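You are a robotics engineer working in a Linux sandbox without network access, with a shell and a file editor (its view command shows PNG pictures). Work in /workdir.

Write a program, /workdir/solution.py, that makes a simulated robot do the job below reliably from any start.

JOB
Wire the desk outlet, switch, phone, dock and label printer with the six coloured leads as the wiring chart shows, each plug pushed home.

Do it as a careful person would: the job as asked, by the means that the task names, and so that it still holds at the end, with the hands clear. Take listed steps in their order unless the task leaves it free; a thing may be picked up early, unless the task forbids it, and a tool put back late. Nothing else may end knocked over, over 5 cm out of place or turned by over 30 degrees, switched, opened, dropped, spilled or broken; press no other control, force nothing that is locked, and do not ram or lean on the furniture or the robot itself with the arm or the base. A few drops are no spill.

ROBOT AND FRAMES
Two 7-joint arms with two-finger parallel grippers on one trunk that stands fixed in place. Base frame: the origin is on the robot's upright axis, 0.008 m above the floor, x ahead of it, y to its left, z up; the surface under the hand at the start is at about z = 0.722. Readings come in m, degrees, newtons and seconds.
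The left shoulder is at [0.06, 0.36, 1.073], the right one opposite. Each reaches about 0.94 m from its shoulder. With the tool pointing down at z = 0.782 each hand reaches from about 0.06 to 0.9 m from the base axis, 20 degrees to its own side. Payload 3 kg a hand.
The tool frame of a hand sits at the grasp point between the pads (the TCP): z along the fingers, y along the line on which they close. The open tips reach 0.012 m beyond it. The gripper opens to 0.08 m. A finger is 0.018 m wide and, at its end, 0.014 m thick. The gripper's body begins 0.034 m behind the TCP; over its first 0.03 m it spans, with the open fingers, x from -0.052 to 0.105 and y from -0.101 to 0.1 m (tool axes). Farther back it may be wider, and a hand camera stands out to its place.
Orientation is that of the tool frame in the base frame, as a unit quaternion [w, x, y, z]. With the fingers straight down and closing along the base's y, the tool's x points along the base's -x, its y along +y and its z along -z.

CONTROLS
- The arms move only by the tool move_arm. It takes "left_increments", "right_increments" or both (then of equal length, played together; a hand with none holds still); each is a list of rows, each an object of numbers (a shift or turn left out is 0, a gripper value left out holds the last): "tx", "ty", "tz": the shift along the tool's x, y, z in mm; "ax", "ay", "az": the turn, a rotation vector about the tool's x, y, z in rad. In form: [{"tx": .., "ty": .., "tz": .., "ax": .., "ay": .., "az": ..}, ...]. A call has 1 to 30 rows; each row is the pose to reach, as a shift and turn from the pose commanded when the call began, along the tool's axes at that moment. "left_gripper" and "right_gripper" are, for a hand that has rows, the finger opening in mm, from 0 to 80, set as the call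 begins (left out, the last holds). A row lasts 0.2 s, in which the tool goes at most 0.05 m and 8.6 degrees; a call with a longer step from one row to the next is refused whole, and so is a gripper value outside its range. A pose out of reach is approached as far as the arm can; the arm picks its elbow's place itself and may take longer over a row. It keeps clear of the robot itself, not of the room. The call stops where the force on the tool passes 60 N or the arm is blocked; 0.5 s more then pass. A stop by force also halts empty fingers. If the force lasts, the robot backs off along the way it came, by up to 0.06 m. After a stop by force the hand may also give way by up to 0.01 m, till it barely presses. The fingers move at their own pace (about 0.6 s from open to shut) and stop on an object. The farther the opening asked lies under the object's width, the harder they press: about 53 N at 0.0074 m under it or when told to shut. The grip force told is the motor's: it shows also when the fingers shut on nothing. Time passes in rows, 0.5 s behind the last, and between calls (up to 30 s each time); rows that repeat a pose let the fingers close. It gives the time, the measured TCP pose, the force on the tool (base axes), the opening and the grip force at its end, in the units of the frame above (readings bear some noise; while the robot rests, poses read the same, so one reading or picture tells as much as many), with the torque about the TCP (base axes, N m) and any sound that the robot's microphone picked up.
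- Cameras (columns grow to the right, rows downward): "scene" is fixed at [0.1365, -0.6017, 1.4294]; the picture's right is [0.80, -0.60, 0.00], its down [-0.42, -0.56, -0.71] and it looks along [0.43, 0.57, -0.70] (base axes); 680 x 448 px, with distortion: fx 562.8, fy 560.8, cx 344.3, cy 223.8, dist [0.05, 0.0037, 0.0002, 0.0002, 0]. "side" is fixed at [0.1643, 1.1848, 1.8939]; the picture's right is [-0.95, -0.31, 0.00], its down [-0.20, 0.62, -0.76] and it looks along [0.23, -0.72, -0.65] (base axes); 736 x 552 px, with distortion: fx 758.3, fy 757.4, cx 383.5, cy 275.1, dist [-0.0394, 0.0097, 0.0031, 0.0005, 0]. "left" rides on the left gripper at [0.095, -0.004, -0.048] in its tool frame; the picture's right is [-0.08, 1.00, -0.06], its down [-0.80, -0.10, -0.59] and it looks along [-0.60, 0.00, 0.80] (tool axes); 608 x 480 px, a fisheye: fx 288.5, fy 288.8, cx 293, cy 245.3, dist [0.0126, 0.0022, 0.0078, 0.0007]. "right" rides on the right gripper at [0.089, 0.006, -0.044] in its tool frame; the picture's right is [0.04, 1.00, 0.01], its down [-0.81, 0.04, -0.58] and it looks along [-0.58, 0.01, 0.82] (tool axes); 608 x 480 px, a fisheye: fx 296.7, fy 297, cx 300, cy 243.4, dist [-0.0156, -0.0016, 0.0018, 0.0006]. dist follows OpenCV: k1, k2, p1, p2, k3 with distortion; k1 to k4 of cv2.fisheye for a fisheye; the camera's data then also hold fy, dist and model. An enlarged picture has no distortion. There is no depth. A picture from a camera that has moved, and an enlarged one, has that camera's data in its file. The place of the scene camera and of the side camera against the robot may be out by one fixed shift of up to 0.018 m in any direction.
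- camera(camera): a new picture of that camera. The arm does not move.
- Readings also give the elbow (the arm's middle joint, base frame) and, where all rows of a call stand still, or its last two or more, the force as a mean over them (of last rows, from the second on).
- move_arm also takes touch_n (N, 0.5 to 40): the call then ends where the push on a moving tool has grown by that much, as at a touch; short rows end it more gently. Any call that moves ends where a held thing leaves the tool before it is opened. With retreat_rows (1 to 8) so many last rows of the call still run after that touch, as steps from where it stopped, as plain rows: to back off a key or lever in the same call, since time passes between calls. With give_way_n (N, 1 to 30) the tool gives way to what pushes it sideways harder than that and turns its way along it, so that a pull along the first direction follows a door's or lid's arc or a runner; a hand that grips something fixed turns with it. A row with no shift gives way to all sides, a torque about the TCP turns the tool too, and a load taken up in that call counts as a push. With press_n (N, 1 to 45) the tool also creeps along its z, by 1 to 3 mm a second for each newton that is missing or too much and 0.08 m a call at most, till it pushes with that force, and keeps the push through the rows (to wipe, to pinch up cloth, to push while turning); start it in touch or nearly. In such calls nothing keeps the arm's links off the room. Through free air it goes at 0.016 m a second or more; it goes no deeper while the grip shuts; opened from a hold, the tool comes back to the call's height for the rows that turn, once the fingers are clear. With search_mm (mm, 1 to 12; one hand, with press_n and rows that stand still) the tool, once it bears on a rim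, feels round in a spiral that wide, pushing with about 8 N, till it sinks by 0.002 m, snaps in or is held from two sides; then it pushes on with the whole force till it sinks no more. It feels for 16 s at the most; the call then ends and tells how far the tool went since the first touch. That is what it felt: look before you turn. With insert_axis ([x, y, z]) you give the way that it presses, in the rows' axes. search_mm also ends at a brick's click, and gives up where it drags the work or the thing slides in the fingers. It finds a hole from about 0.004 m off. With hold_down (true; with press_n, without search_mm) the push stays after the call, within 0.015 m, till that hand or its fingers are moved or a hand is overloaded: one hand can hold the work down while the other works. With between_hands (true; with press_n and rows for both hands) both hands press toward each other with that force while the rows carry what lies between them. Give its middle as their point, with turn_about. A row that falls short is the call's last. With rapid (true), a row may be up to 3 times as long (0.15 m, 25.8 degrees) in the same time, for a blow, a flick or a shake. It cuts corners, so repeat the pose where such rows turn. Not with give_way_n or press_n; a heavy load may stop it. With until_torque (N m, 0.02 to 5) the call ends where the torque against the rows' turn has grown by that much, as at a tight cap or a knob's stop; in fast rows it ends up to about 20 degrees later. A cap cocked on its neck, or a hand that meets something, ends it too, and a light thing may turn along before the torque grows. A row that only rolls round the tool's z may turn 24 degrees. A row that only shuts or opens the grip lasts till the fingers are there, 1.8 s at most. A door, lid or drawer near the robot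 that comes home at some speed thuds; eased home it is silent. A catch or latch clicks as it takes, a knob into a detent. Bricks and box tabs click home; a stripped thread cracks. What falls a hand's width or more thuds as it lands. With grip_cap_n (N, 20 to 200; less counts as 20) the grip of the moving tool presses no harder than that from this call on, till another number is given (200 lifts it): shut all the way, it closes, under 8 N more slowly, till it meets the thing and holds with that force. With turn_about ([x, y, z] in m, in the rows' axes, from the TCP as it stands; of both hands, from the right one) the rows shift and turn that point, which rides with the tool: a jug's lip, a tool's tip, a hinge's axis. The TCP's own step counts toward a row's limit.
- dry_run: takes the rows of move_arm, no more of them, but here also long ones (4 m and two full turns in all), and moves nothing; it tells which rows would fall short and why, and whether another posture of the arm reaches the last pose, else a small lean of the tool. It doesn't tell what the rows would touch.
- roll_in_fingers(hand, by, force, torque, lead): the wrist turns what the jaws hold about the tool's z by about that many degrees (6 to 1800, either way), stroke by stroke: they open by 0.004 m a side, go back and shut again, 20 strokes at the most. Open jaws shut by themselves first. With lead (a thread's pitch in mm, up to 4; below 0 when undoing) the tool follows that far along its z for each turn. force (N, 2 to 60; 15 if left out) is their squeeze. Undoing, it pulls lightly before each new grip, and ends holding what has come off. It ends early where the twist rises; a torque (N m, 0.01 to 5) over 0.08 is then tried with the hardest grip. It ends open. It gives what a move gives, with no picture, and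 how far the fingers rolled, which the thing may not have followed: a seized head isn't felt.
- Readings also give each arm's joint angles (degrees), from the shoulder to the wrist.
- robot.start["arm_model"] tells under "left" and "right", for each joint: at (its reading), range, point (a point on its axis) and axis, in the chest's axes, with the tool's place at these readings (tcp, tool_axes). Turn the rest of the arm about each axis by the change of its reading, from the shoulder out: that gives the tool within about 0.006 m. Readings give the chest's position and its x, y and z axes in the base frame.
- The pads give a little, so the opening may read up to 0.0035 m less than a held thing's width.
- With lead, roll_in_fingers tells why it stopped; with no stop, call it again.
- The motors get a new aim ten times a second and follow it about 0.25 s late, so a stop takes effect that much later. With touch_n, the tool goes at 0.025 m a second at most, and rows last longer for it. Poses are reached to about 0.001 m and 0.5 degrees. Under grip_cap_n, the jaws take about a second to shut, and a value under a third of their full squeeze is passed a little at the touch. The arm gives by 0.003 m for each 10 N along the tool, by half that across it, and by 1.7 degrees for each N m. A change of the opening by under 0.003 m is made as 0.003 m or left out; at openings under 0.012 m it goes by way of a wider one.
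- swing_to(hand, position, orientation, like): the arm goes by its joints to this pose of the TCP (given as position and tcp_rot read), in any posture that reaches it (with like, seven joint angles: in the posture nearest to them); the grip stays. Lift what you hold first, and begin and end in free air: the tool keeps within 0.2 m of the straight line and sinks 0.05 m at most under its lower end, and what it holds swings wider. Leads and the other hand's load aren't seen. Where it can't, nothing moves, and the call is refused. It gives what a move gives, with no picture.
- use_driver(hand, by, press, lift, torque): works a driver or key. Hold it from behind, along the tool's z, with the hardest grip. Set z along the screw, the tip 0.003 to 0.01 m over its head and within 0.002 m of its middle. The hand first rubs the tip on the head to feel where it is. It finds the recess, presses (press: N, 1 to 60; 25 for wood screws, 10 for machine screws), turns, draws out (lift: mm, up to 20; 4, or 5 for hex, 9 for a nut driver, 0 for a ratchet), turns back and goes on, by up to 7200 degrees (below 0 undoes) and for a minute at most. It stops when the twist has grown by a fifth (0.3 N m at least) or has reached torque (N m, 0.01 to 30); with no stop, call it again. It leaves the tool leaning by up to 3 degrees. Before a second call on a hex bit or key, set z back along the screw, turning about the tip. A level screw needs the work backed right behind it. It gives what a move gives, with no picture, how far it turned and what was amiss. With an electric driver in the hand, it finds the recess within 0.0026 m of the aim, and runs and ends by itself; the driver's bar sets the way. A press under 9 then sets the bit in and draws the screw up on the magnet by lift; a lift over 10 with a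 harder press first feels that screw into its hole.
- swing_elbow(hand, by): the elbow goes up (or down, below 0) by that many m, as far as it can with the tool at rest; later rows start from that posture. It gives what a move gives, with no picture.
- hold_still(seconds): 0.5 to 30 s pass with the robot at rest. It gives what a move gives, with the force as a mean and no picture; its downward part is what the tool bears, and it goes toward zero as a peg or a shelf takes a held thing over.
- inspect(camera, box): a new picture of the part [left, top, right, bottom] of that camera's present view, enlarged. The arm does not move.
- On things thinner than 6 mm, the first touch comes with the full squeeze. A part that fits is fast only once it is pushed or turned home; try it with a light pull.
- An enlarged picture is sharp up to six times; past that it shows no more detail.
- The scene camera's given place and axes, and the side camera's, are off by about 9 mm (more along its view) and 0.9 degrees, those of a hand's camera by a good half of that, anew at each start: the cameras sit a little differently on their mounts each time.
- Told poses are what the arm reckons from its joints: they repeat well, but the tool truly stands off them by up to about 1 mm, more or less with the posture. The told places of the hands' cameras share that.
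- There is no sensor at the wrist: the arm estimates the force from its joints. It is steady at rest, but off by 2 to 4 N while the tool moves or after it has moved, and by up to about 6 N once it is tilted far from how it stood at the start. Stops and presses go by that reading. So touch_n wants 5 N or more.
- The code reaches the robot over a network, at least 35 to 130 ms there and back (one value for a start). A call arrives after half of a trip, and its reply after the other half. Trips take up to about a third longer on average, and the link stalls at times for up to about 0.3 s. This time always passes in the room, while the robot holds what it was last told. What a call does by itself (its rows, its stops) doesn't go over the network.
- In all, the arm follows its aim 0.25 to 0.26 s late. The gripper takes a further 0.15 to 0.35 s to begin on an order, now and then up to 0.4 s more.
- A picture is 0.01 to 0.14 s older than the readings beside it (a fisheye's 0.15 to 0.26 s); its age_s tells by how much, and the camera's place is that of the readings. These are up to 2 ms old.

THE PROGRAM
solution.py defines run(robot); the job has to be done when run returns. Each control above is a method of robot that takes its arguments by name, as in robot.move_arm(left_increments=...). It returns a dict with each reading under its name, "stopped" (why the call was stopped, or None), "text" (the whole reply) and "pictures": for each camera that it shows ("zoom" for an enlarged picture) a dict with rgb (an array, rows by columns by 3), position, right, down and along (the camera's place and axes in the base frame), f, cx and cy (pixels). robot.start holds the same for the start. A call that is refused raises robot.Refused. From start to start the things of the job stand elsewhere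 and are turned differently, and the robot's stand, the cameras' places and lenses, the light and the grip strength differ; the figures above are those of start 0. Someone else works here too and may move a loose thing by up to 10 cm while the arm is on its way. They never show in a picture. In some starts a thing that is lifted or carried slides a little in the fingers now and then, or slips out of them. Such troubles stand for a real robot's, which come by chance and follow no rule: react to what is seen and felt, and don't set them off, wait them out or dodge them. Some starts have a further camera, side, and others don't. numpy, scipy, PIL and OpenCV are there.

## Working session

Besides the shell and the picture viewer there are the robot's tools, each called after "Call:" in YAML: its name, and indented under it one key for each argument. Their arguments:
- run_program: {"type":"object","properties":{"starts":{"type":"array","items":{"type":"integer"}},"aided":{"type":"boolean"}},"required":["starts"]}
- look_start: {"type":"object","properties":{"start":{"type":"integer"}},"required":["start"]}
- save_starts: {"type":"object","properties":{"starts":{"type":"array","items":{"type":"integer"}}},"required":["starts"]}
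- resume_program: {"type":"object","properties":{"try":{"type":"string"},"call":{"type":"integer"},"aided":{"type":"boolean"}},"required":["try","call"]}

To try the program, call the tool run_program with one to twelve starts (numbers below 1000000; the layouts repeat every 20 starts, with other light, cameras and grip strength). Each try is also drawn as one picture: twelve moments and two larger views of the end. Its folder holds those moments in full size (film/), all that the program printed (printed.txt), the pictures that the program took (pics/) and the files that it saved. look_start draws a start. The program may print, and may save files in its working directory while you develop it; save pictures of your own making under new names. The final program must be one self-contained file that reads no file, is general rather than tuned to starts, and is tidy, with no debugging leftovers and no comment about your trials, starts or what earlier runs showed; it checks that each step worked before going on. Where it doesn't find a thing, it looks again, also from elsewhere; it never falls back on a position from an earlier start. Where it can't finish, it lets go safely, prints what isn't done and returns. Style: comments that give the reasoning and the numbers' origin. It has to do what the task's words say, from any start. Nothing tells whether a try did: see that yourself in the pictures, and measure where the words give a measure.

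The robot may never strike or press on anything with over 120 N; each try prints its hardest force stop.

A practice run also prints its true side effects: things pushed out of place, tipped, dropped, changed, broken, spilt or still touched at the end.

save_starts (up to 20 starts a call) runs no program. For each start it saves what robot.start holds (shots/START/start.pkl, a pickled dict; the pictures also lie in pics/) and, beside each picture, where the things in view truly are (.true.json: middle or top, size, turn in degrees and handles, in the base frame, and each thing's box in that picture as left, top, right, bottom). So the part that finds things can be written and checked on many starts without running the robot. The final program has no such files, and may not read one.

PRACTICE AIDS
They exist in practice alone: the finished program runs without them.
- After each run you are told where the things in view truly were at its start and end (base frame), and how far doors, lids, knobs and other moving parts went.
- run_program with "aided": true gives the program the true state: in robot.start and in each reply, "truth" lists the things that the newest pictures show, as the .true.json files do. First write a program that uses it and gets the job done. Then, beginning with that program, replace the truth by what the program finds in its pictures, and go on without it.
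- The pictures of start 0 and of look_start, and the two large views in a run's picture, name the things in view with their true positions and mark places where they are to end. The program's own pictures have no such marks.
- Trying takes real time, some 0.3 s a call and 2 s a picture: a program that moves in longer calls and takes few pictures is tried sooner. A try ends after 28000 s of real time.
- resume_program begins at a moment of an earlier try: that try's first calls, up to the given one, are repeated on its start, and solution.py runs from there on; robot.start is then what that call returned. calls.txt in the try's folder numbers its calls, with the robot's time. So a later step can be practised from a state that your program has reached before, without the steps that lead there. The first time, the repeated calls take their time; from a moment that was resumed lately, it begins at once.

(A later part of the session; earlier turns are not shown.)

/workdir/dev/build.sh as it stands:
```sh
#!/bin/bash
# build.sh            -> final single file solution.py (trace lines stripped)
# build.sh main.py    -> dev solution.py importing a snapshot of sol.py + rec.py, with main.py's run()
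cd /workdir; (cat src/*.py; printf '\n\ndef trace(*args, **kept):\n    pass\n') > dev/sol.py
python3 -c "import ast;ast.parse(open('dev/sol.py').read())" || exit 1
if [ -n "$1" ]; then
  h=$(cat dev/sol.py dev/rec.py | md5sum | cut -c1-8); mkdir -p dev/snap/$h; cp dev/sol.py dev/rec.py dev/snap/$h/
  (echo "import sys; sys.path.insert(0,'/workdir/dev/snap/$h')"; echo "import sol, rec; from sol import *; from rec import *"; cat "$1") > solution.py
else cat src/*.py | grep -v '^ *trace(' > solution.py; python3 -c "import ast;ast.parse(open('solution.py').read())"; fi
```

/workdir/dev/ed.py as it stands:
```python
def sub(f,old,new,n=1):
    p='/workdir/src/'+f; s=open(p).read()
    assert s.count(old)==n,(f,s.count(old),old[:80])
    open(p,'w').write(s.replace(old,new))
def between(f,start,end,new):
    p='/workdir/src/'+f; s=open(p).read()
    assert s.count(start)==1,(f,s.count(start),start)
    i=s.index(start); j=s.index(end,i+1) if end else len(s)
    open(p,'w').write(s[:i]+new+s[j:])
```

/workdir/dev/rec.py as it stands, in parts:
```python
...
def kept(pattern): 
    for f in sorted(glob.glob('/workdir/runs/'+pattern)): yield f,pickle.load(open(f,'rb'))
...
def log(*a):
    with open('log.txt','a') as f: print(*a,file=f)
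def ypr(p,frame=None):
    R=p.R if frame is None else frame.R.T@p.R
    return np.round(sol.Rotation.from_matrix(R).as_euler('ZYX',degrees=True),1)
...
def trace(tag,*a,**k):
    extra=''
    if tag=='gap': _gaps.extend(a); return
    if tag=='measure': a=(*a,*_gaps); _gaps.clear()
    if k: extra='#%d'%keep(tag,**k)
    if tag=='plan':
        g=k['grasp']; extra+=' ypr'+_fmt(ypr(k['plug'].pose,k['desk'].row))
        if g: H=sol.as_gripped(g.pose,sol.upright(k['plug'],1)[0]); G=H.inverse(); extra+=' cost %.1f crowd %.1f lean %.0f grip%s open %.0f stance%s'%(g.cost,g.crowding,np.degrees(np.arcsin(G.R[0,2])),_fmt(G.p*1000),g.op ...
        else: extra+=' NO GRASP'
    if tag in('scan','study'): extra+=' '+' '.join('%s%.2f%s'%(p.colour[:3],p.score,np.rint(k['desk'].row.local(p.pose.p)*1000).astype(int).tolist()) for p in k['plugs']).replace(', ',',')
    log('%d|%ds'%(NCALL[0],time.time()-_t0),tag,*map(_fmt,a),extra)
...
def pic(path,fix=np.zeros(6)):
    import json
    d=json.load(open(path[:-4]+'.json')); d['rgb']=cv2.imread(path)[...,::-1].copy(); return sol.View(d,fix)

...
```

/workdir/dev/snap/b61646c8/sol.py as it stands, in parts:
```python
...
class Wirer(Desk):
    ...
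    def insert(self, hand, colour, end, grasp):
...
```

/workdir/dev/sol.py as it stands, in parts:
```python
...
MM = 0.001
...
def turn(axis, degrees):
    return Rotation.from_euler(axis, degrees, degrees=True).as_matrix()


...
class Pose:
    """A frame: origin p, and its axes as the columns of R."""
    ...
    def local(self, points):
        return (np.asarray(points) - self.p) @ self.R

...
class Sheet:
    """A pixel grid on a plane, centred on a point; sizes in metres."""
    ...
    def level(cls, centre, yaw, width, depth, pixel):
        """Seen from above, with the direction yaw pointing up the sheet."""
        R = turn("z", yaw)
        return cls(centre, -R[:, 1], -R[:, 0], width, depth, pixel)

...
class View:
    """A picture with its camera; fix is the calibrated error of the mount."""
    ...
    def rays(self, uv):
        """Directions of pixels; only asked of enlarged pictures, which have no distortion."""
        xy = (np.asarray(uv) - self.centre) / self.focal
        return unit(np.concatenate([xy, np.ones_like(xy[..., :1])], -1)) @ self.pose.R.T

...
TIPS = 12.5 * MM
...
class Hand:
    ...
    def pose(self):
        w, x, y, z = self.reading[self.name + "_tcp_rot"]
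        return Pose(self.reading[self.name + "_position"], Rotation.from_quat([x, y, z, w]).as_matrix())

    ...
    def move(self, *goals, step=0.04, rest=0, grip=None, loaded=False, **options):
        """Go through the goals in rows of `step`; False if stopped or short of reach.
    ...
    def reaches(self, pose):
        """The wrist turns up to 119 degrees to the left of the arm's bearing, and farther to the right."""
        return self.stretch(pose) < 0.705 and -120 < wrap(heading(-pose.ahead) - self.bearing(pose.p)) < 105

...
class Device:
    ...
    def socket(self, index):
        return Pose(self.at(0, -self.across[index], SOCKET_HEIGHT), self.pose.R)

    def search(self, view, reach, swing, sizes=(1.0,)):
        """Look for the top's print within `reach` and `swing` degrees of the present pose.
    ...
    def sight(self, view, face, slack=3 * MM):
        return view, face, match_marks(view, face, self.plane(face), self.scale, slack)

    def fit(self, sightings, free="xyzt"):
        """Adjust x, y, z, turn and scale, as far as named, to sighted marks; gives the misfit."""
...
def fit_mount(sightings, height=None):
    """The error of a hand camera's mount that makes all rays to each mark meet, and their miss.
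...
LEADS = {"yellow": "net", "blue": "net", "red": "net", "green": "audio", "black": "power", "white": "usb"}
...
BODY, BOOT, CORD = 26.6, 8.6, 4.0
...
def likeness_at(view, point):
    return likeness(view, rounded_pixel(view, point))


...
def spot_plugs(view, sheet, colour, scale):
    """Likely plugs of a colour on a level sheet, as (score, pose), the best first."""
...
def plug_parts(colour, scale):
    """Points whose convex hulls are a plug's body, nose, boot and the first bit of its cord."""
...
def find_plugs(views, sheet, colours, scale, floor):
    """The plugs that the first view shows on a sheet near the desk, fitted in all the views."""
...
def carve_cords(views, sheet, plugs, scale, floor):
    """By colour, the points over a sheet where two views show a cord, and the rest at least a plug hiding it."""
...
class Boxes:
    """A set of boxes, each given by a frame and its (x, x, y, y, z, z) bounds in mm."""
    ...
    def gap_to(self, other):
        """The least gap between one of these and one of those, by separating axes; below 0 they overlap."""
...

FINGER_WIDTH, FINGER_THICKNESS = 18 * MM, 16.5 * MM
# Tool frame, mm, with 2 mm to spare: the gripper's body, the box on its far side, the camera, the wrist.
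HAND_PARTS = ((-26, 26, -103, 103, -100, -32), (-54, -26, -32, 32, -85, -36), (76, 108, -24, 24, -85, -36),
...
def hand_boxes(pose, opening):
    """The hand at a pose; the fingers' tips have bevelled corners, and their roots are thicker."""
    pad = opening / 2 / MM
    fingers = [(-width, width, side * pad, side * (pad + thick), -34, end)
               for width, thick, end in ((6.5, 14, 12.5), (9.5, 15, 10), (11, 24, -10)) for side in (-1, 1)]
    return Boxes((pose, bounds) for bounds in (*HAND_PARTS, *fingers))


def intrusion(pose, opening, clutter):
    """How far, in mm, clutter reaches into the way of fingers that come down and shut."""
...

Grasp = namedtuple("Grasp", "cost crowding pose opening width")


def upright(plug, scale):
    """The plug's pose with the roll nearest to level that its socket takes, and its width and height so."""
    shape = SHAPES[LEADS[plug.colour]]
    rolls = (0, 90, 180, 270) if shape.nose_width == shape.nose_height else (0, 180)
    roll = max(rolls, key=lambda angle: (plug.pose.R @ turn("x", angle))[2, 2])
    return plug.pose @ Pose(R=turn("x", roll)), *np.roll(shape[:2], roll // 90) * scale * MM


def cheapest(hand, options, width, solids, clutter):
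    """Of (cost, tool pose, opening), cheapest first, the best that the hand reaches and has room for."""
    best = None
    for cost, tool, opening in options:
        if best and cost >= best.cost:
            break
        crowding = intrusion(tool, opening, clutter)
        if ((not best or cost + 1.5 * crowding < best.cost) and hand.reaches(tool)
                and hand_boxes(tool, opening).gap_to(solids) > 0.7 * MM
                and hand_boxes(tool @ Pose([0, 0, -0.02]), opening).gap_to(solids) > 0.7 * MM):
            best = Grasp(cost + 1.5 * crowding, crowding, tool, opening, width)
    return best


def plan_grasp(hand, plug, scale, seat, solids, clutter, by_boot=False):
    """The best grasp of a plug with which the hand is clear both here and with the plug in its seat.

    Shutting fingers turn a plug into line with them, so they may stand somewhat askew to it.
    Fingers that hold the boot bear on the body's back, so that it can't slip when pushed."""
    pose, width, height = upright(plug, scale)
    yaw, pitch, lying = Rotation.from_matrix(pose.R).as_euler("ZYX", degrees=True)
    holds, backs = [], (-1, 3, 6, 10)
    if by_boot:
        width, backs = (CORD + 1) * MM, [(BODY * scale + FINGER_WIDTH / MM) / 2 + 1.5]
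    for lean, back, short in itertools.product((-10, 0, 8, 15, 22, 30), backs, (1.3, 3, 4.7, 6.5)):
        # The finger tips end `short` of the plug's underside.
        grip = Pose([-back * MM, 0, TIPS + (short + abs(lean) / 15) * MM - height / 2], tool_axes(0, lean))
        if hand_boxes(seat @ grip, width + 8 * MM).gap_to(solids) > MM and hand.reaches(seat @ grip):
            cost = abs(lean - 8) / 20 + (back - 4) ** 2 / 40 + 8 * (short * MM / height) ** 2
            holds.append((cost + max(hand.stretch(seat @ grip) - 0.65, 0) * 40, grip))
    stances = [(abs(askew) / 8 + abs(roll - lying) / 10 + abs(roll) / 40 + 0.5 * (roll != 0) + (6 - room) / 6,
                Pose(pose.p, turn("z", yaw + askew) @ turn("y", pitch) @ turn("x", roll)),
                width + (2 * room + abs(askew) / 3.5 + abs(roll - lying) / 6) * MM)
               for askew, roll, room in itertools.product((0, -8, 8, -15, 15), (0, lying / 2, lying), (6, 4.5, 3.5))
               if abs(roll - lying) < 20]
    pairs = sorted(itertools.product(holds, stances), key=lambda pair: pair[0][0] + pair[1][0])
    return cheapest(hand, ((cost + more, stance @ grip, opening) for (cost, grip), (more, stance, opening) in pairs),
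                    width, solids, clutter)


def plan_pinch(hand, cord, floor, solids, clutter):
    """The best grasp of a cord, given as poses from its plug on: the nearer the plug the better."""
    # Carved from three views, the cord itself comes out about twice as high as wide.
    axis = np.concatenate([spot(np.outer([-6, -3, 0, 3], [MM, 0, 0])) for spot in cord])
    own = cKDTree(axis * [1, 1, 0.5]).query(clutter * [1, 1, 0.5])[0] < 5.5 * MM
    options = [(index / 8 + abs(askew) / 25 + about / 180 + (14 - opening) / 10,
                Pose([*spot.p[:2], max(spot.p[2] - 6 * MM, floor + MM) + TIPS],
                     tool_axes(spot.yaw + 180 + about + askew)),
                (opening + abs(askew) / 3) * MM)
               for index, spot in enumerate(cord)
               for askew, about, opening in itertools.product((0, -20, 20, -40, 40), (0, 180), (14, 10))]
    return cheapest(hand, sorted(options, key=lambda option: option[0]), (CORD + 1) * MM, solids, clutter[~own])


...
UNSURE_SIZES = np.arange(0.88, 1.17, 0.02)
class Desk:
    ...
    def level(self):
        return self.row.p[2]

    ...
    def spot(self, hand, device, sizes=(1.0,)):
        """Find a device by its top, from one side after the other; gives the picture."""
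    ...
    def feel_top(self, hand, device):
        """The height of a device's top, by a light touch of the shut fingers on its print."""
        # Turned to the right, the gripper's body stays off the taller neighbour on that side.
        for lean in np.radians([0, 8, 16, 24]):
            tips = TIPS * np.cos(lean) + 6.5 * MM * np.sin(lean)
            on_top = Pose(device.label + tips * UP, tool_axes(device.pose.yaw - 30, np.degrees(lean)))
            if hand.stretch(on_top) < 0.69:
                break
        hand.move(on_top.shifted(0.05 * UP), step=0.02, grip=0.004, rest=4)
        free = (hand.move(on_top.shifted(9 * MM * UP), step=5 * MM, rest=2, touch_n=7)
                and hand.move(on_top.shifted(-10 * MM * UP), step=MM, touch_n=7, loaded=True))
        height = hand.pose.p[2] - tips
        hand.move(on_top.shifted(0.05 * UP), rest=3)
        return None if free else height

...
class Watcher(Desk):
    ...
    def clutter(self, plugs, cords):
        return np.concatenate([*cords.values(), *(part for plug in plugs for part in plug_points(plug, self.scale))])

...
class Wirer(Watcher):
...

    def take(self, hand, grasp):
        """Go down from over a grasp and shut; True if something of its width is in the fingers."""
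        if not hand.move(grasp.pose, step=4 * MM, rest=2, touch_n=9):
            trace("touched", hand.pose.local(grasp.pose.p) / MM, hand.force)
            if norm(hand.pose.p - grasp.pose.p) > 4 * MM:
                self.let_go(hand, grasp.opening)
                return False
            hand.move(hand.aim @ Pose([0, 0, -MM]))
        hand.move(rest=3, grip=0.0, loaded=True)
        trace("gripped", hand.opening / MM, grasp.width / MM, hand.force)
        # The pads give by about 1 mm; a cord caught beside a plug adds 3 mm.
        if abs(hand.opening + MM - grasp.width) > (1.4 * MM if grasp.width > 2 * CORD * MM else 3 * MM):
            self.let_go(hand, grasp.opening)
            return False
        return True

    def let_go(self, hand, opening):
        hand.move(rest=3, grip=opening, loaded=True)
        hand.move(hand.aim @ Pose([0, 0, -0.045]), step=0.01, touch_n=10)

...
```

View /workdir/runs/025_start102/film.png

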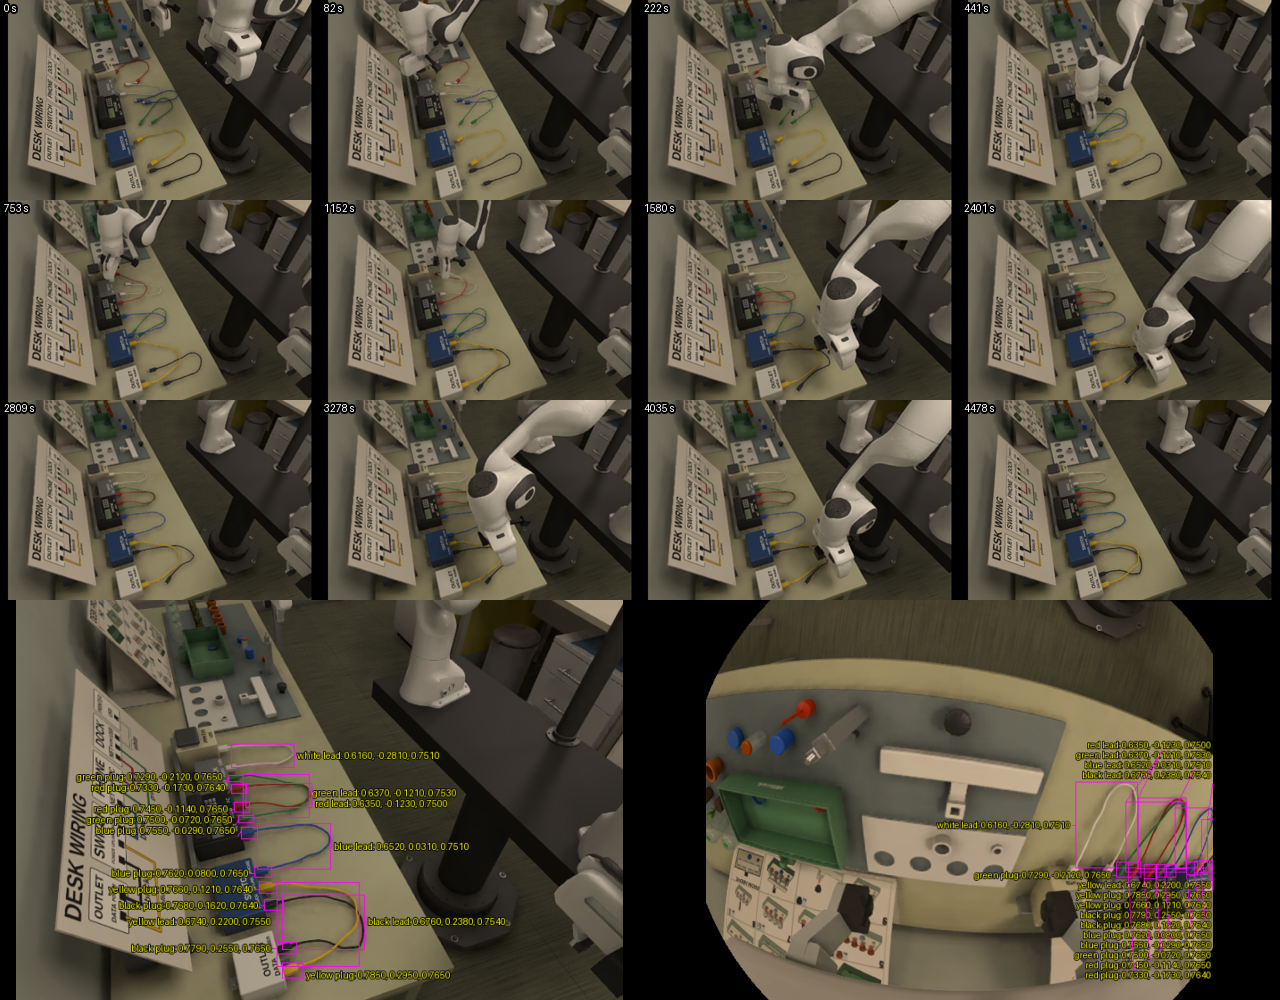

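```bash
cd /workdir && cp solution.py dev/final_025.py; ls runs/025_start102 runs/025_start102/film; sed -n '700,705p' runs/025_start102/calls.txt | cut -c1-250
```

```text
runs/025_start102:
calls.txt
film
film.png
pics
printed.txt
solution.py

runs/025_start102/film:
00_0s.png
01_82s.png
02_222s.png
03_441s.png
04_753s.png
05_1152s.png
06_1580s.png
07_2401s.png
08_2809s.png
09_3278s.png
10_4035s.png
11_4478s.png
700 1475.1 s move_arm
701 1479.5 s move_arm
702 1479.5 s inspect
703 1482.9 s move_arm
704 1484.5 s move_arm
705 1489.5 s move_arm
```

```bash
cd /workdir && ls runs/025_start102/pics | wc -l; ls runs/025_start102/pics | tail -4; ls runs/025_start102/pics | sed -n '480,484p'; grep -c inspect runs/025_start102/calls.txt; awk '$1<=760' runs/025_start102/calls.txt | grep -c -E 'inspect|camera'
```

```text
1186
996_zoom.json
996_zoom.png
999_zoom.json
999_zoom.png
1640_zoom.png
1642_zoom.json
1642_zoom.png
1644_zoom.json
1644_zoom.png
586
237
```

```bash
cd /workdir && cat > dev/zs.py <<'EOF'
import sys,glob,cv2,numpy as np,os
run,lo,hi,cols,size=sys.argv[1],*map(int,sys.argv[2:6]); stride=int(sys.argv[6]) if len(sys.argv)>6 else 1
fs=sorted((int(os.path.basename(f).split('_')[0]),f) for f in glob.glob(f'/workdir/runs/{run}/pics/*.png'))
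ims=[]
for n,f in [x for x in fs if lo<=x[0]<=hi][::stride]:
    im=cv2.resize(cv2.imread(f),(size,size),interpolation=cv2.INTER_AREA)[::-1,::-1].copy()
    im=np.clip(im*(210/max(np.percentile(im,98),1)),0,255).astype(np.uint8)
    cv2.putText(im,str(n),(2,12),0,0.45,(0,255,255),1); ims.append(im)
while len(ims)%cols: ims.append(0*ims[0])
cv2.imwrite('/workdir/v/a.png',np.vstack([np.hstack(ims[i:i+cols]) for i in range(0,len(ims),cols)]))
EOF
python3 dev/zs.py 025_start102 690 770 7 190 2>&1 | tail -3
```

```text
(no output)
```

View /workdir/v/a.png

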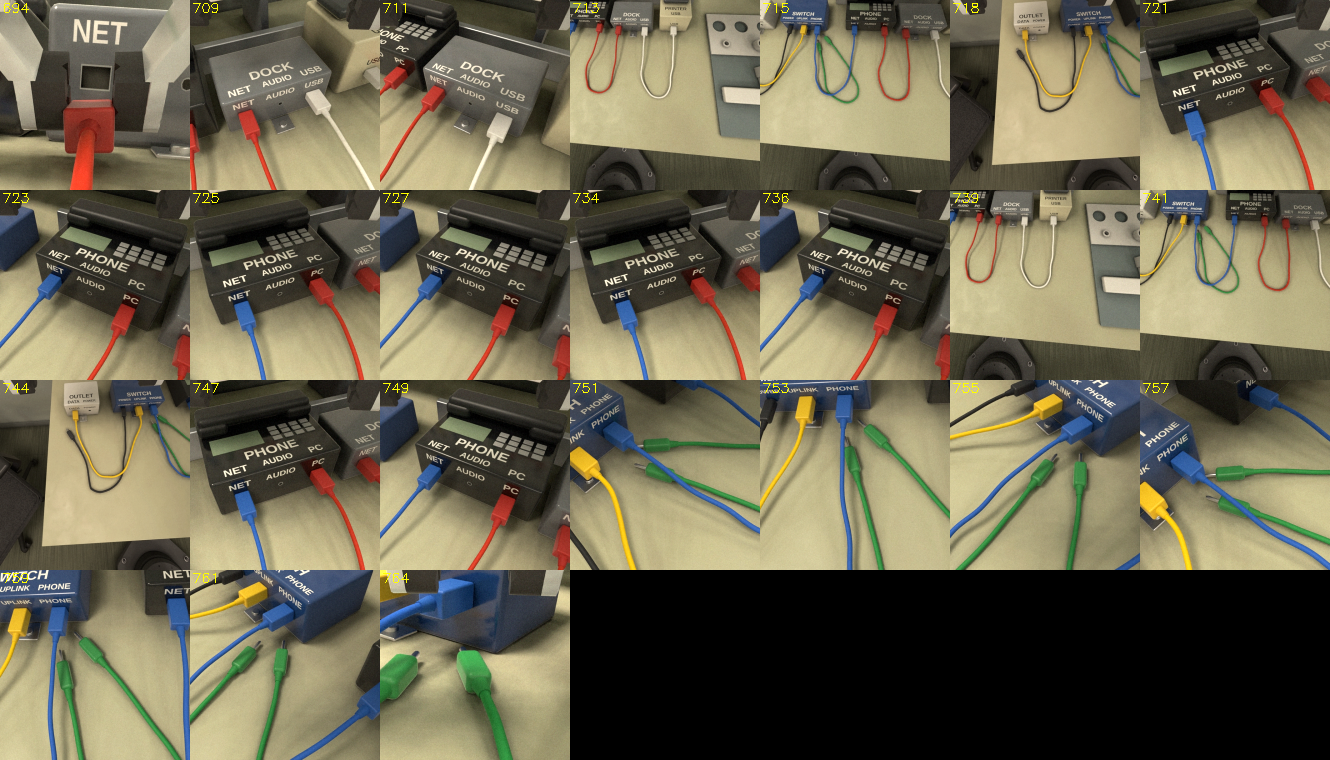

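```bash
cd /workdir && python3 dev/zs.py 025_start102 880 990 8 165 2>&1 | tail -3
```

```text
(no output)
```

View /workdir/v/a.png

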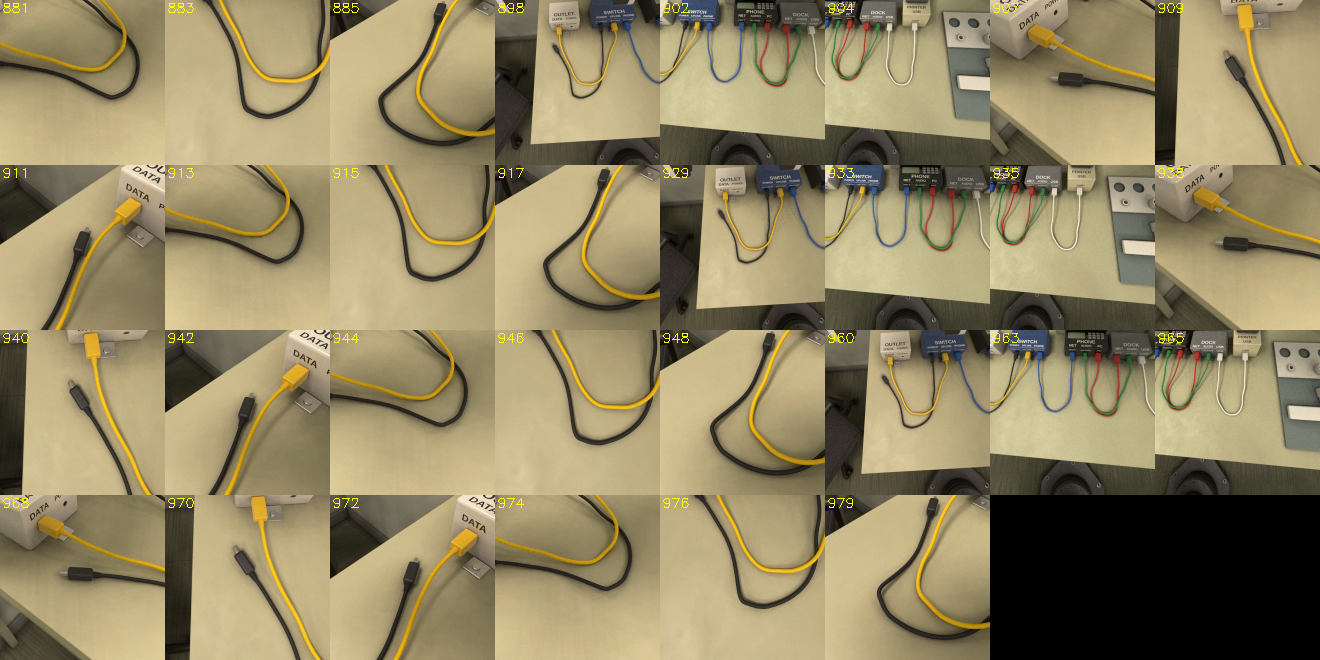

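```bash
cd /workdir && sed -n 1,48p runs/025_start102/calls.txt | awk '{printf "%s:%s ",$1,substr($4,1,4)}'; echo; cat runs/025_start102/pics/909_zoom.json | cut -c1-500
```

```text
1:hold 2:came 3:came 4:came 5:insp 6:move 7:move 8:insp 9:insp 10:move 11:insp 12:move 13:insp 14:move 15:insp 16:move 17:insp 18:move 19:insp 20:move 21:insp 22:move 23:insp 24:move 25:insp 26:move 27:insp 28:move 29:insp 30:move 31:move 32:move 33:move 34:move 35:move 36:insp 37:move 38:insp 39:insp 40:move 41:insp 42:insp 43:move 44:move 45:insp 46:insp 47:move 48:insp 
{"position": [0.7098, 0.3185, 0.9727], "right": [0.1607, 0.9864, 0.0361], "down": [0.9056, -0.1619, 0.392], "along": [0.3926, -0.0303, -0.9193], "f": 742.5, "cx": 344.3, "cy": 599.5, "age_s": 0.181}
```

```bash
cd /workdir/dev && cat > t20.py <<'EOF'
import sol,rec,numpy as np,cv2
from sol import *
from rec import pic
R='/workdir/runs/025_start102/pics/'
P=lambda n,fix=np.zeros(6): pic(R+'%03d_zoom.png'%n,fix)
d=Device('SWITCH'); d.pose=Pose([0.785,0.12,0.736],turn('z',-6)); 
fix=np.zeros(6); sizes=UNSURE_SIZES
for _ in range(2):
    views=[P(n,fix) for n in range(11,30,2)]
    s=[d.sight(v,d.top) for v in views if d.search(v,0.02,3,sizes)]
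    fix,miss=fit_mount(s); d.fit([(View(v.shot,fix),f,m) for v,f,m in s],'xyzts'); sizes=(1.0,)
    print(fix,miss,d.pose.p,d.scale,d.pose.yaw)
import pickle; pickle.dump((fix,d.pose,d.scale),open('/tmp/c102.pkl','wb'))
row,scale=d.pose,d.scale; level=row.p[2]
views=[P(n,fix) for n in (909,907,911)]
v=views[0]; ray=v.rays(np.array([304,304.])); point=v.pose.p+ray*(level+0.007-v.pose.p[2])/ray[2]
sheet=Sheet.level(point,row.yaw,0.19,0.19,1.25*MM)
for c in LEADS: print(c,[(round(float(a),2),np.round(row.local(p.p)*1000)) for a,p in spot_plugs(v,sheet,c,scale)[:6]])
plugs=find_plugs(views,sheet,LEADS,scale,level)
print([(p.colour,round(p.score,2),np.round(row.local(p.pose.p)*1000),rec.ypr(p.pose,row)) for p in plugs])
cords=carve_cords(views,Sheet.level(point,row.yaw,0.14,0.14,MM),plugs,scale,level)
print({c:len(p) for c,p in cords.items()})
rows=[]
for v in views:
    m=likeness_at(v,point)
    rows.append(np.hstack([cv2.resize(x,(220,220)) for x in [v.rgb[...,::-1]]+[np.dstack([(m[c]*255).astype(np.uint8)]*3) for c in('yellow','black','black cord','white cord','green')]]))
cv2.imwrite('/workdir/v/a.png',np.vstack(rows))
EOF
python3 t20.py 2>&1 | tail -14
```

```text
Traceback (most recent call last):
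  File "/workdir/dev/t20.py", line 9, in <module>
    views=[P(n,fix) for n in range(11,30,2)]
           ~^^^^^^^
  File "/workdir/dev/t20.py", line 5, in <lambda>
    P=lambda n,fix=np.zeros(6): pic(R+'%03d_zoom.png'%n,fix)
                                ~~~^^^^^^^^^^^^^^^^^^^^^^^^^
  File "/workdir/dev/rec.py", line 71, in pic
    d=json.load(open(path[:-4]+'.json')); d['rgb']=cv2.imread(path)[...,::-1].copy(); return sol.View(d,fix)
                ~~~~^^^^^^^^^^^^^^^^^^^
FileNotFoundError: [Errno 2] No such file or directory: '/workdir/runs/025_start102/pics/011_zoom.json'
```

View /workdir/v/a.png

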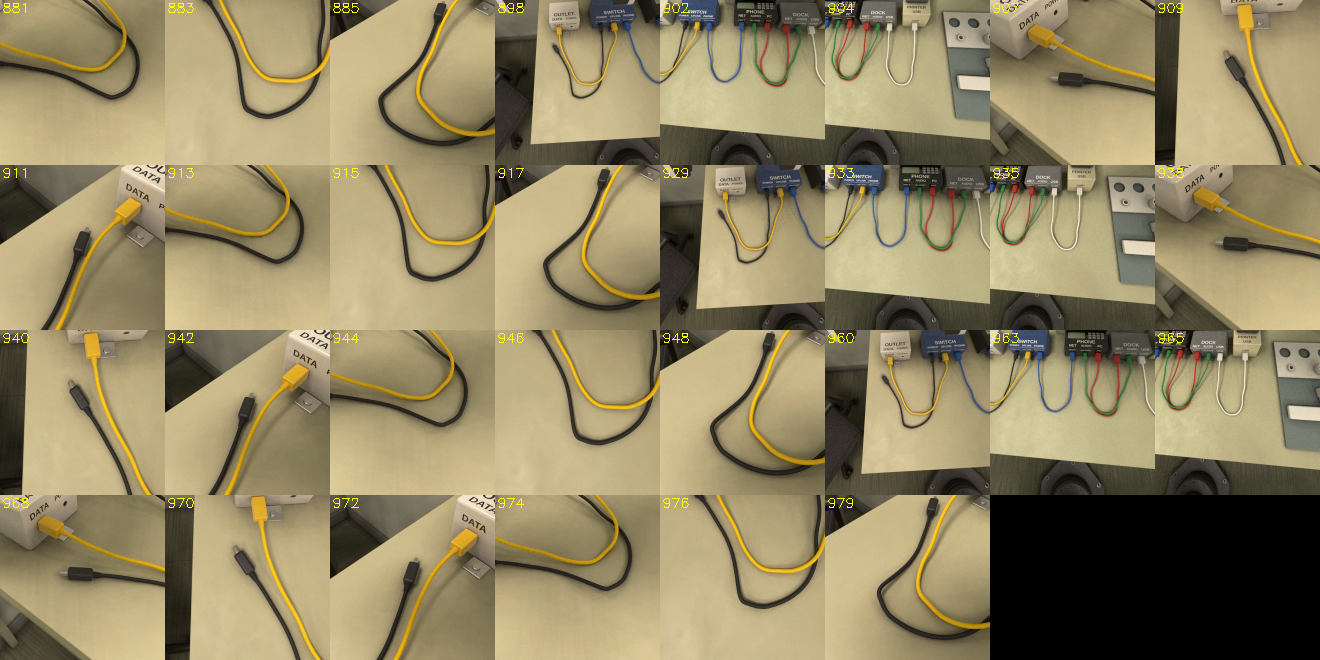

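```bash
cd /workdir && ls runs/025_start102/pics/0[0-3]*.png | xargs -n1 basename | tr '\n' ' '
```

```text
000_left.png 000_right.png 000_scene.png 000_side.png 002_left.png 003_right.png 004_left.png 005_zoom.png 009_zoom.png 010_zoom.png 012_zoom.png 015_zoom.png 017_zoom.png 020_zoom.png 022_zoom.png 025_zoom.png 027_zoom.png 029_zoom.png 032_zoom.png 034_zoom.png 
```

```bash
cd /workdir/dev && sed -i 's/range(11,30,2)/(12,15,17,20,22,25,27,29,32,34)/' t20.py && python3 t20.py 2>&1 | tail -14
```

```text
[ 0.0023  0.0046 -0.0018 -0.0028 -0.0022  0.0022] 0.00010484007825188725 [0.7774 0.1198 0.7361] 0.9757097014111374 -6.229048939021921
[ 0.0023  0.0046 -0.0018 -0.0028 -0.0022  0.0023] 0.00010738011600061389 [0.7773 0.1198 0.736 ] 0.9757300105531693 -6.229431254498748
yellow [(0.75, array([-14., 173.,   7.])), (0.56, array([-75., 168.,   7.])), (0.56, array([-57., 172.,   7.])), (0.55, array([-94., 162.,   7.])), (0.54, array([-119.,  146.,    7.]))]
blue []
red []
green []
black [(0.93, array([-64., 191.,   7.])), (0.58, array([-99., 168.,   7.])), (0.57, array([-138.,  153.,    7.])), (0.57, array([-124.,  157.,    7.]))]
white []
[('yellow', 0.56, array([-13., 175.,  28.]), array([-177.9,    0.3,   -0.1])), ('black', 0.74, array([-64., 190.,   5.]), array([29.3, -0.1, -7.2]))]
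{'yellow': 1433, 'blue': 0, 'red': 0, 'green': 0, 'black': 720, 'white': 0}
```

View /workdir/v/a.png

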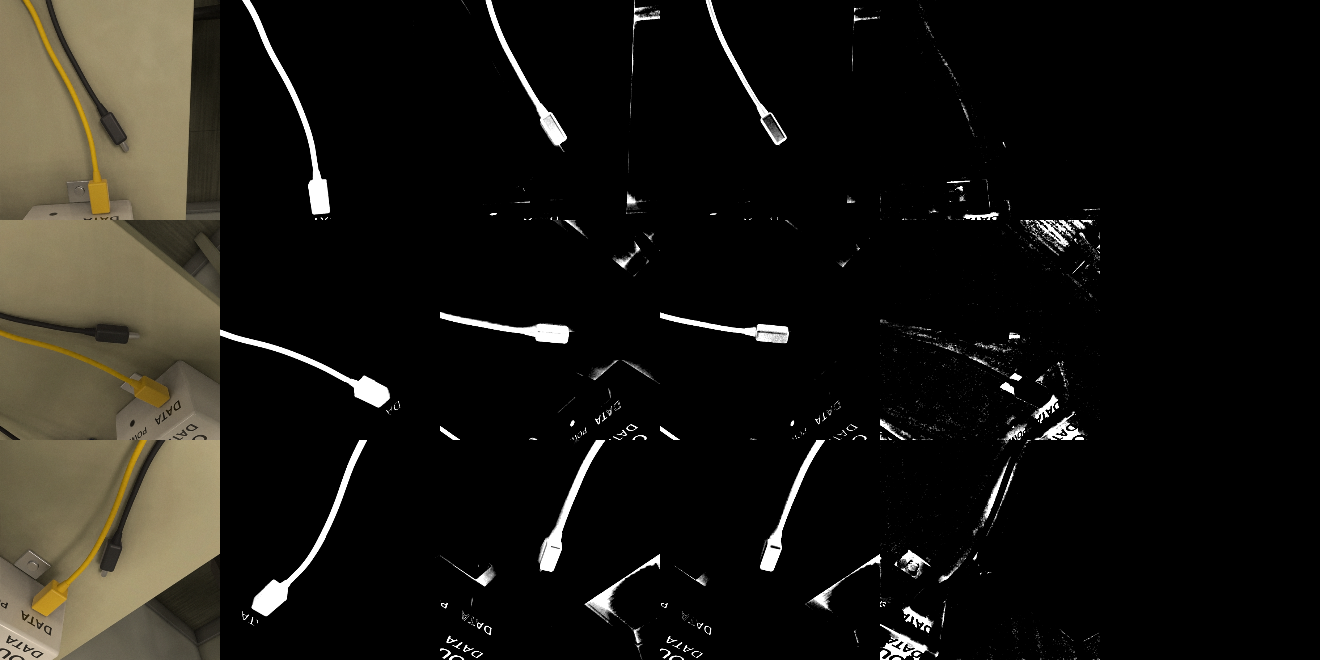

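```bash
cd /workdir && cat > /tmp/e3.py <<'EOF'
import sys; sys.path.insert(0,'/workdir/dev')
from ed import *
G,N='g_grasp.py','n_wiring.py'
sub(G,'''FINGER_WIDTH, FINGER_THICKNESS = 18 * MM, 16.5 * MM
''','''FINGER_WIDTH, FINGER_THICKNESS, NEARLY_SHUT = 18 * MM, 16.5 * MM, 4 * MM
''')
sub(G,'''Grasp = namedtuple("Grasp", "cost crowding pose opening width")
''','''def ways_in(pose, opening, top, clutter):
    """(cost, crowding, entry pose or None) of the ways to a grasp of a thing whose top is this high.

    Besides going straight down, the fingers can come down shut beside a cord that hangs over the
    thing, stop 3 mm over that, and brush the cord aside as they move across and open."""
    crowding = intrusion(pose, opening, clutter)
    yield 1.5 * crowding, crowding, None
    underneath = intrusion(pose, opening, clutter[clutter[:, 2] < top + 3 * MM])
    for aside in (0, -10, 10, -20, 20) if underneath < crowding - 1.5 else ():
        entry = Pose([*pose([0, aside * MM, 0])[:2], top + 3 * MM + TIPS], pose.R)
        crowding = max(underneath, intrusion(entry, NEARLY_SHUT, clutter))
        yield 1.5 * crowding + 2.5 + abs(aside) / 10, crowding, entry


Grasp = namedtuple("Grasp", "cost crowding entry pose opening width")
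''')
between(G,'''def cheapest(''','''def plan_grasp(''','''def cheapest(hand, options, width, solids, clutter):
    """Of (cost, tool pose, opening, thing's top), cheapest first, the best that the hand reaches and has room for."""
    def has_room(pose, opening):
        return all(hand_boxes(pose @ Pose([0, 0, -up]), opening).gap_to(solids) > 0.7 * MM for up in (0, 0.02))

    best = None
    for cost, tool, opening, top in options:
        if best and cost >= best.cost:
            break
        for more, crowding, entry in ways_in(tool, opening, top, clutter):
            if ((not best or cost + more < best.cost) and hand.reaches(tool) and has_room(tool, opening)
                    and (not entry or has_room(entry, NEARLY_SHUT))):
                best = Grasp(cost + more, crowding, entry, tool, opening, width)
    return best


''')
sub(G,'''    return cheapest(hand, ((cost + more, stance @ grip, opening) for (cost, grip), (more, stance, opening) in pairs),
                    width, solids, clutter)
''','''    top = plug.pose(plug_parts(plug.colour, scale)[0])[:, 2].max()
    options = ((cost + more, stance @ grip, opening, top) for (cost, grip), (more, stance, opening) in pairs)
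    return cheapest(hand, options, width, solids, clutter)
''')
sub(G,'''                (opening + abs(askew) / 3) * MM)
''','''                (opening + abs(askew) / 3) * MM, spot.p[2] + CORD / 2 * MM)
''')
sub(N,'''        if not hand.move(grasp.pose, step=4 * MM, rest=2, touch_n=9):
''','''        if grasp.entry and not self.sidle(hand, grasp):
            self.let_go(hand, hand.opening)
            return False
        if not hand.move(grasp.pose, step=4 * MM, rest=2, touch_n=9):
''')
sub(N,'''    def take(self, hand, grasp):
''','''    def sidle(self, hand, grasp):
        """Get to just over a grasp by way of its entry; False if the fingers met something firm."""
        over = Pose([*grasp.pose.p[:2], grasp.entry.p[2]], grasp.pose.R)
        return (hand.move(grasp.entry @ Pose([0, 0, -0.03]), step=0.01, rest=4, grip=NEARLY_SHUT)
                and hand.move(grasp.entry, over, step=4 * MM, touch_n=9)
                and hand.move(rest=4, grip=grasp.opening))

    def take(self, hand, grasp):
''')
sub('m_survey.py','grip=0.004, rest=4','grip=NEARLY_SHUT, rest=4')
EOF
python3 /tmp/e3.py 2>&1 | tail -3; dev/build.sh; python3 dev/lint.py;  awk 'length>120 {print FNR": "length}' solution.py
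cd dev; sed -i "s/extra+=' cost %.1f crowd/extra+=(' SIDLE%.0f'%(g.pose.local(g.entry.p)[1]*1000) if g.entry else '')+' cost %.1f crowd/" rec.py
sed -i "s/r'crowd \\\\S+ lean \\\\S+|NO GRASP'/r'SIDLE\\\\S+|crowd \\\\S+ lean \\\\S+|NO GRASP'/" sum.py; grep -c SIDLE rec.py sum.py
cat >> t20.py <<'EOF'
import time
h=object.__new__(Hand); h.side=1; h.shoulder=np.array([.06,.36,1.073])
o=Device('OUTLET'); o.scale=scale; o.pose=row@Pose([0,0.155,0])
pl=[p for p in plugs if p.colour=='black'][0]; ye=[p for p in plugs if p.colour=='yellow'][0]
solids=Boxes([(row,(-600,400,-1000,700,-50,0)),(o.pose,(0,73,-46,46,0,61)),(o.socket(0),(-31,0,-8,8,-7,7))])
cl=np.concatenate(list(cords.values())); x,y,z=upright(pl,scale)[0].local(cl).T; cl=cl[(np.hypot(y,z)>6*MM)&(np.hypot(x,y)<0.05)]
seat=o.socket(1)@Pose([-0.013,0,0])
t=time.time(); g=plan_grasp(h,pl,scale,seat,solids,cl); print('new',g.cost,g.crowding,g.entry and g.pose.local(g.entry.p)*1000,time.time()-t)
import itertools; w=sol.ways_in; sol.ways_in=lambda *a: itertools.islice(w(*a),1)
g=plan_grasp(h,pl,scale,seat,solids,cl); print('straight only',g.cost,g.crowding)
EOF
python3 t20.py 2>&1 | tail -2
cat > t21.py <<'EOF'
import sol,rec,numpy as np,time,collections,sys
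from sol import *
New=sol.Grasp
class Old(tuple):
    def __new__(c,*a): return tuple.__new__(c,a)
for pat in sys.argv[1:]:
  sol.Grasp=Old; ks=list(rec.kept(pat+'/keep/*_plan.pkl')); sol.Grasp=New
  for f,k in ks:
    g=k['grasp']
    if g and g[1]<1.5: continue
    run=f.split('/')[3]; n=int(f.split('/')[-1][:3])
    l=[l for l in open(f'/workdir/runs/{run}/log.txt') if f'#{n} ' in l][0].split()
    end=(l[3].strip("(',"),int(l[4][0])); w=k['desk']; hand=w.left if l[5]=='left' else w.right
    if end in w.gaps: continue
    t=time.time(); g2=plan_grasp(hand,k['plug'],w.scale,w.seat(end),w.solids(end),k['clutter'])
    print(run[4:],l[0].split('|')[0],n,l[2],np.rint(w.row.local(k['plug'].pose.p)*1000),'old',g and round(g[1],1),'new',g2 and round(g2.crowding,1),g2 and g2.entry and round(g2.pose.local(g2.entry.p)[1]*1000),'%.1fs'%(time.time()-t))
EOF
python3 t21.py '021_*' '023_*' 2>&1 | tail -70
```

```text
unused top ['run']
unread attrs set()
undefined in persist {'trouble'}
rec.py:1
sum.py:1
new 4.6958321566337595 0.0 [ -3.2288  10.     -11.9597] 0.39736056327819824
straight only 11.807002090596564 5.804698228626772
start56 519 76 yellow [-126.   35.    7.] old 4.6 new 4.6 None 0.3s
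start56 525 78 yellow [-126.   35.    7.] old 4.8 new 4.8 None 0.6s
start56 593 89 green [-101.  -94.    5.] old 3.9 new 0.6 0 0.3s
start57 215 22 black [-135.  100.    6.] old 2.3 new 2.3 None 0.4s
start57 221 24 black [-138.  116.    5.] old 2.2 new 2.2 None 0.3s
start57 399 54 blue [-123. -170.    6.] old 3.7 new 0.0 0 0.2s
start57 454 64 red [ -53. -470.    6.] old 9.8 new 0.0 20 1.3s
start57 460 66 red [ -53. -470.    6.] old 9.8 new 0.0 20 1.2s
start57 523 76 black [-135.  100.    5.] old 2.1 new 2.1 None 0.4s
start57 591 87 blue [ -96. -223.    6.] old 7.6 new 4.8 0 0.8s
start57 601 90 blue [ -96. -223.    6.] old 7.7 new 4.8 0 0.8s
start57 667 101 black [-137.  116.    5.] old 1.5 new 1.5 None 0.3s
start57 708 107 black [-91.  59.   5.] old 5.4 new 3.7 0 1.1s
start57 714 109 black [-91.  59.   5.] old 5.5 new 3.9 0 1.0s
start57 739 113 black [-93.  51.   5.] old 4.7 new 4.7 None 0.5s
start58 160 15 red [-149. -419.    7.] old 2.5 new 2.5 None 0.2s
start58 171 18 yellow [-35.  33.   6.] old None new None None 1.2s
start58 259 34 blue [  -5. -254.    7.] old None new None None 2.7s
start58 310 43 yellow [-35.  33.   6.] old None new None None 1.3s
start58 374 53 black [-133.  133.    6.] old 6.6 new 4.8 0 1.0s
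start58 384 56 blue [  -4. -254.    6.] old None new None None 2.5s
start58 449 66 blue [ -42. -182.    6.] old 9.7 new 0.0 -20 0.6s
start58 455 68 black [-133.  133.    6.] old 6.6 new 4.8 0 0.9s
start58 633 97 red [ -81. -454.    6.] old 9.5 new 4.9 0 0.7s
start58 644 100 blue [ -42. -182.    6.] old 9.7 new 0.0 -20 0.7s
start58 749 118 red [ -26. -469.    6.] old None new None None 3.4s
start58 755 120 red [ -26. -469.    6.] old None new None None 3.2s
start59 266 28 yellow [-85.  41.   7.] old 3.5 new 3.5 None 0.3s
start59 408 50 blue [ -50. -168.    7.] old 9.8 new 0.6 -20 0.7s
start59 414 52 yellow [-97.  17.   7.] old 3.4 new 3.4 None 0.4s
start59 420 54 yellow [-85.  41.   7.] old 3.5 new 3.5 None 0.3s
start59 603 83 blue [ -44. -179.    8.] old 9.9 new 0.2 -9 0.8s
start59 635 88 blue [-129. -169.    9.] old 1.9 new 1.9 None 0.6s
start59 678 95 red [-117. -358.    7.] old 1.7 new 1.7 None 0.3s
start59 716 101 red [-188. -420.    6.] old 6.8 new 3.1 -9 0.6s
start59 722 103 red [-188. -420.    6.] old 6.6 new 6.6 None 0.6s
start65 334 42 black [-142.  150.    6.] old 2.9 new 2.9 None 0.3s
start65 554 77 black [-142.  149.    6.] old 2.7 new 2.7 None 0.3s
start69 244 26 white [ -59. -282.    5.] old 4.9 new 4.9 None 0.3s
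start69 432 58 red [-148. -404.    7.] old 8.5 new 4.2 -1 1.1s
start69 438 60 white [ -51. -279.    5.] old 4.7 new 4.7 None 0.2s
start69 462 64 white [ -61. -312.    6.] old 4.6 new 4.6 None 0.2s
start69 468 66 white [ -61. -312.    6.] old 4.2 new 4.2 None 0.2s
start69 485 70 blue [ -65. -288.    8.] old 1.6 new 1.6 None 0.3s
start69 568 83 red [ -80. -426.    7.] old 9.4 new 4.7 10 1.3s
start69 574 85 white [ -83. -150.    9.] old 4.4 new 3.8 -1 1.2s
start69 580 87 red [ -80. -426.    6.] old 9.4 new 4.7 10 1.3s
start69 594 90 white [ -83. -150.    9.] old 4.6 new 3.4 -1 1.4s
start69 662 100 green [ -92. -110.    5.] old 2.6 new 2.6 None 0.3s
start69 686 105 green [-112.  -93.    5.] old 8.8 new 2.4 -10 1.1s
start69 733 113 green [ -92. -110.    5.] old 3.2 new 3.2 None 0.3s
start69 760 118 green [-112.  -93.    5.] old 9.0 new 3.5 -9 1.1s
start69 815 127 green [ -84. -221.   10.] old 6.0 new 4.3 -10 1.3s
start69 890 140 green [ -84. -222.    6.] old 3.5 new 3.5 None 1.0s
start72 164 15 black [-33. 119.   5.] old 5.1 new 0.0 -20 0.8s
start72 399 54 black [-14. 129.   5.] old None new None None 6.6s
start72 406 56 red [ -56. -500.    9.] old None new None None 1.3s
start72 456 64 blue [ -73. -156.    6.] old 3.2 new 3.2 None 0.3s
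start72 566 81 red [ -56. -500.    9.] old None new None None 1.4s
start72 592 85 red [ -91. -361.    7.] old 4.0 new 4.0 None 0.4s
start72 598 87 red [ -90. -361.    6.] old 4.1 new 4.1 None 0.4s
start72 621 91 blue [ -71. -157.    6.] old 2.8 new 2.8 None 0.3s
start72 836 124 red [ -86. -374.    5.] old 9.3 new 4.4 0 0.8s
start72 860 128 red [ -80. -313.    6.] old 6.3 new 4.2 0 0.7s
start72 868 130 red [ -80. -313.    6.] old 6.6 new 4.7 0 0.6s
start72 892 134 red [-107. -390.    7.] old 4.5 new 4.5 None 0.2s
start72 898 136 red [-107. -390.    7.] old 4.1 new 4.1 None 0.2s
start72 923 140 red [-103. -340.    9.] old 4.4 new 4.4 None 0.3s
start72 929 142 red [-103. -340.    9.] old 4.2 new 4.2 None 0.3s
start72 954 146 red [-108. -341.    9.] old 4.7 new 4.7 None 0.3s
```

```bash
cd /workdir; dev/build.sh dev/m_all.py; cat solution.py
```

```text
import sys; sys.path.insert(0,'/workdir/dev/snap/115855ec')
import sol, rec; from sol import *; from rec import *
def run(robot):
    sol.trace=rec.trace
    sol.run(Counted(robot))
```

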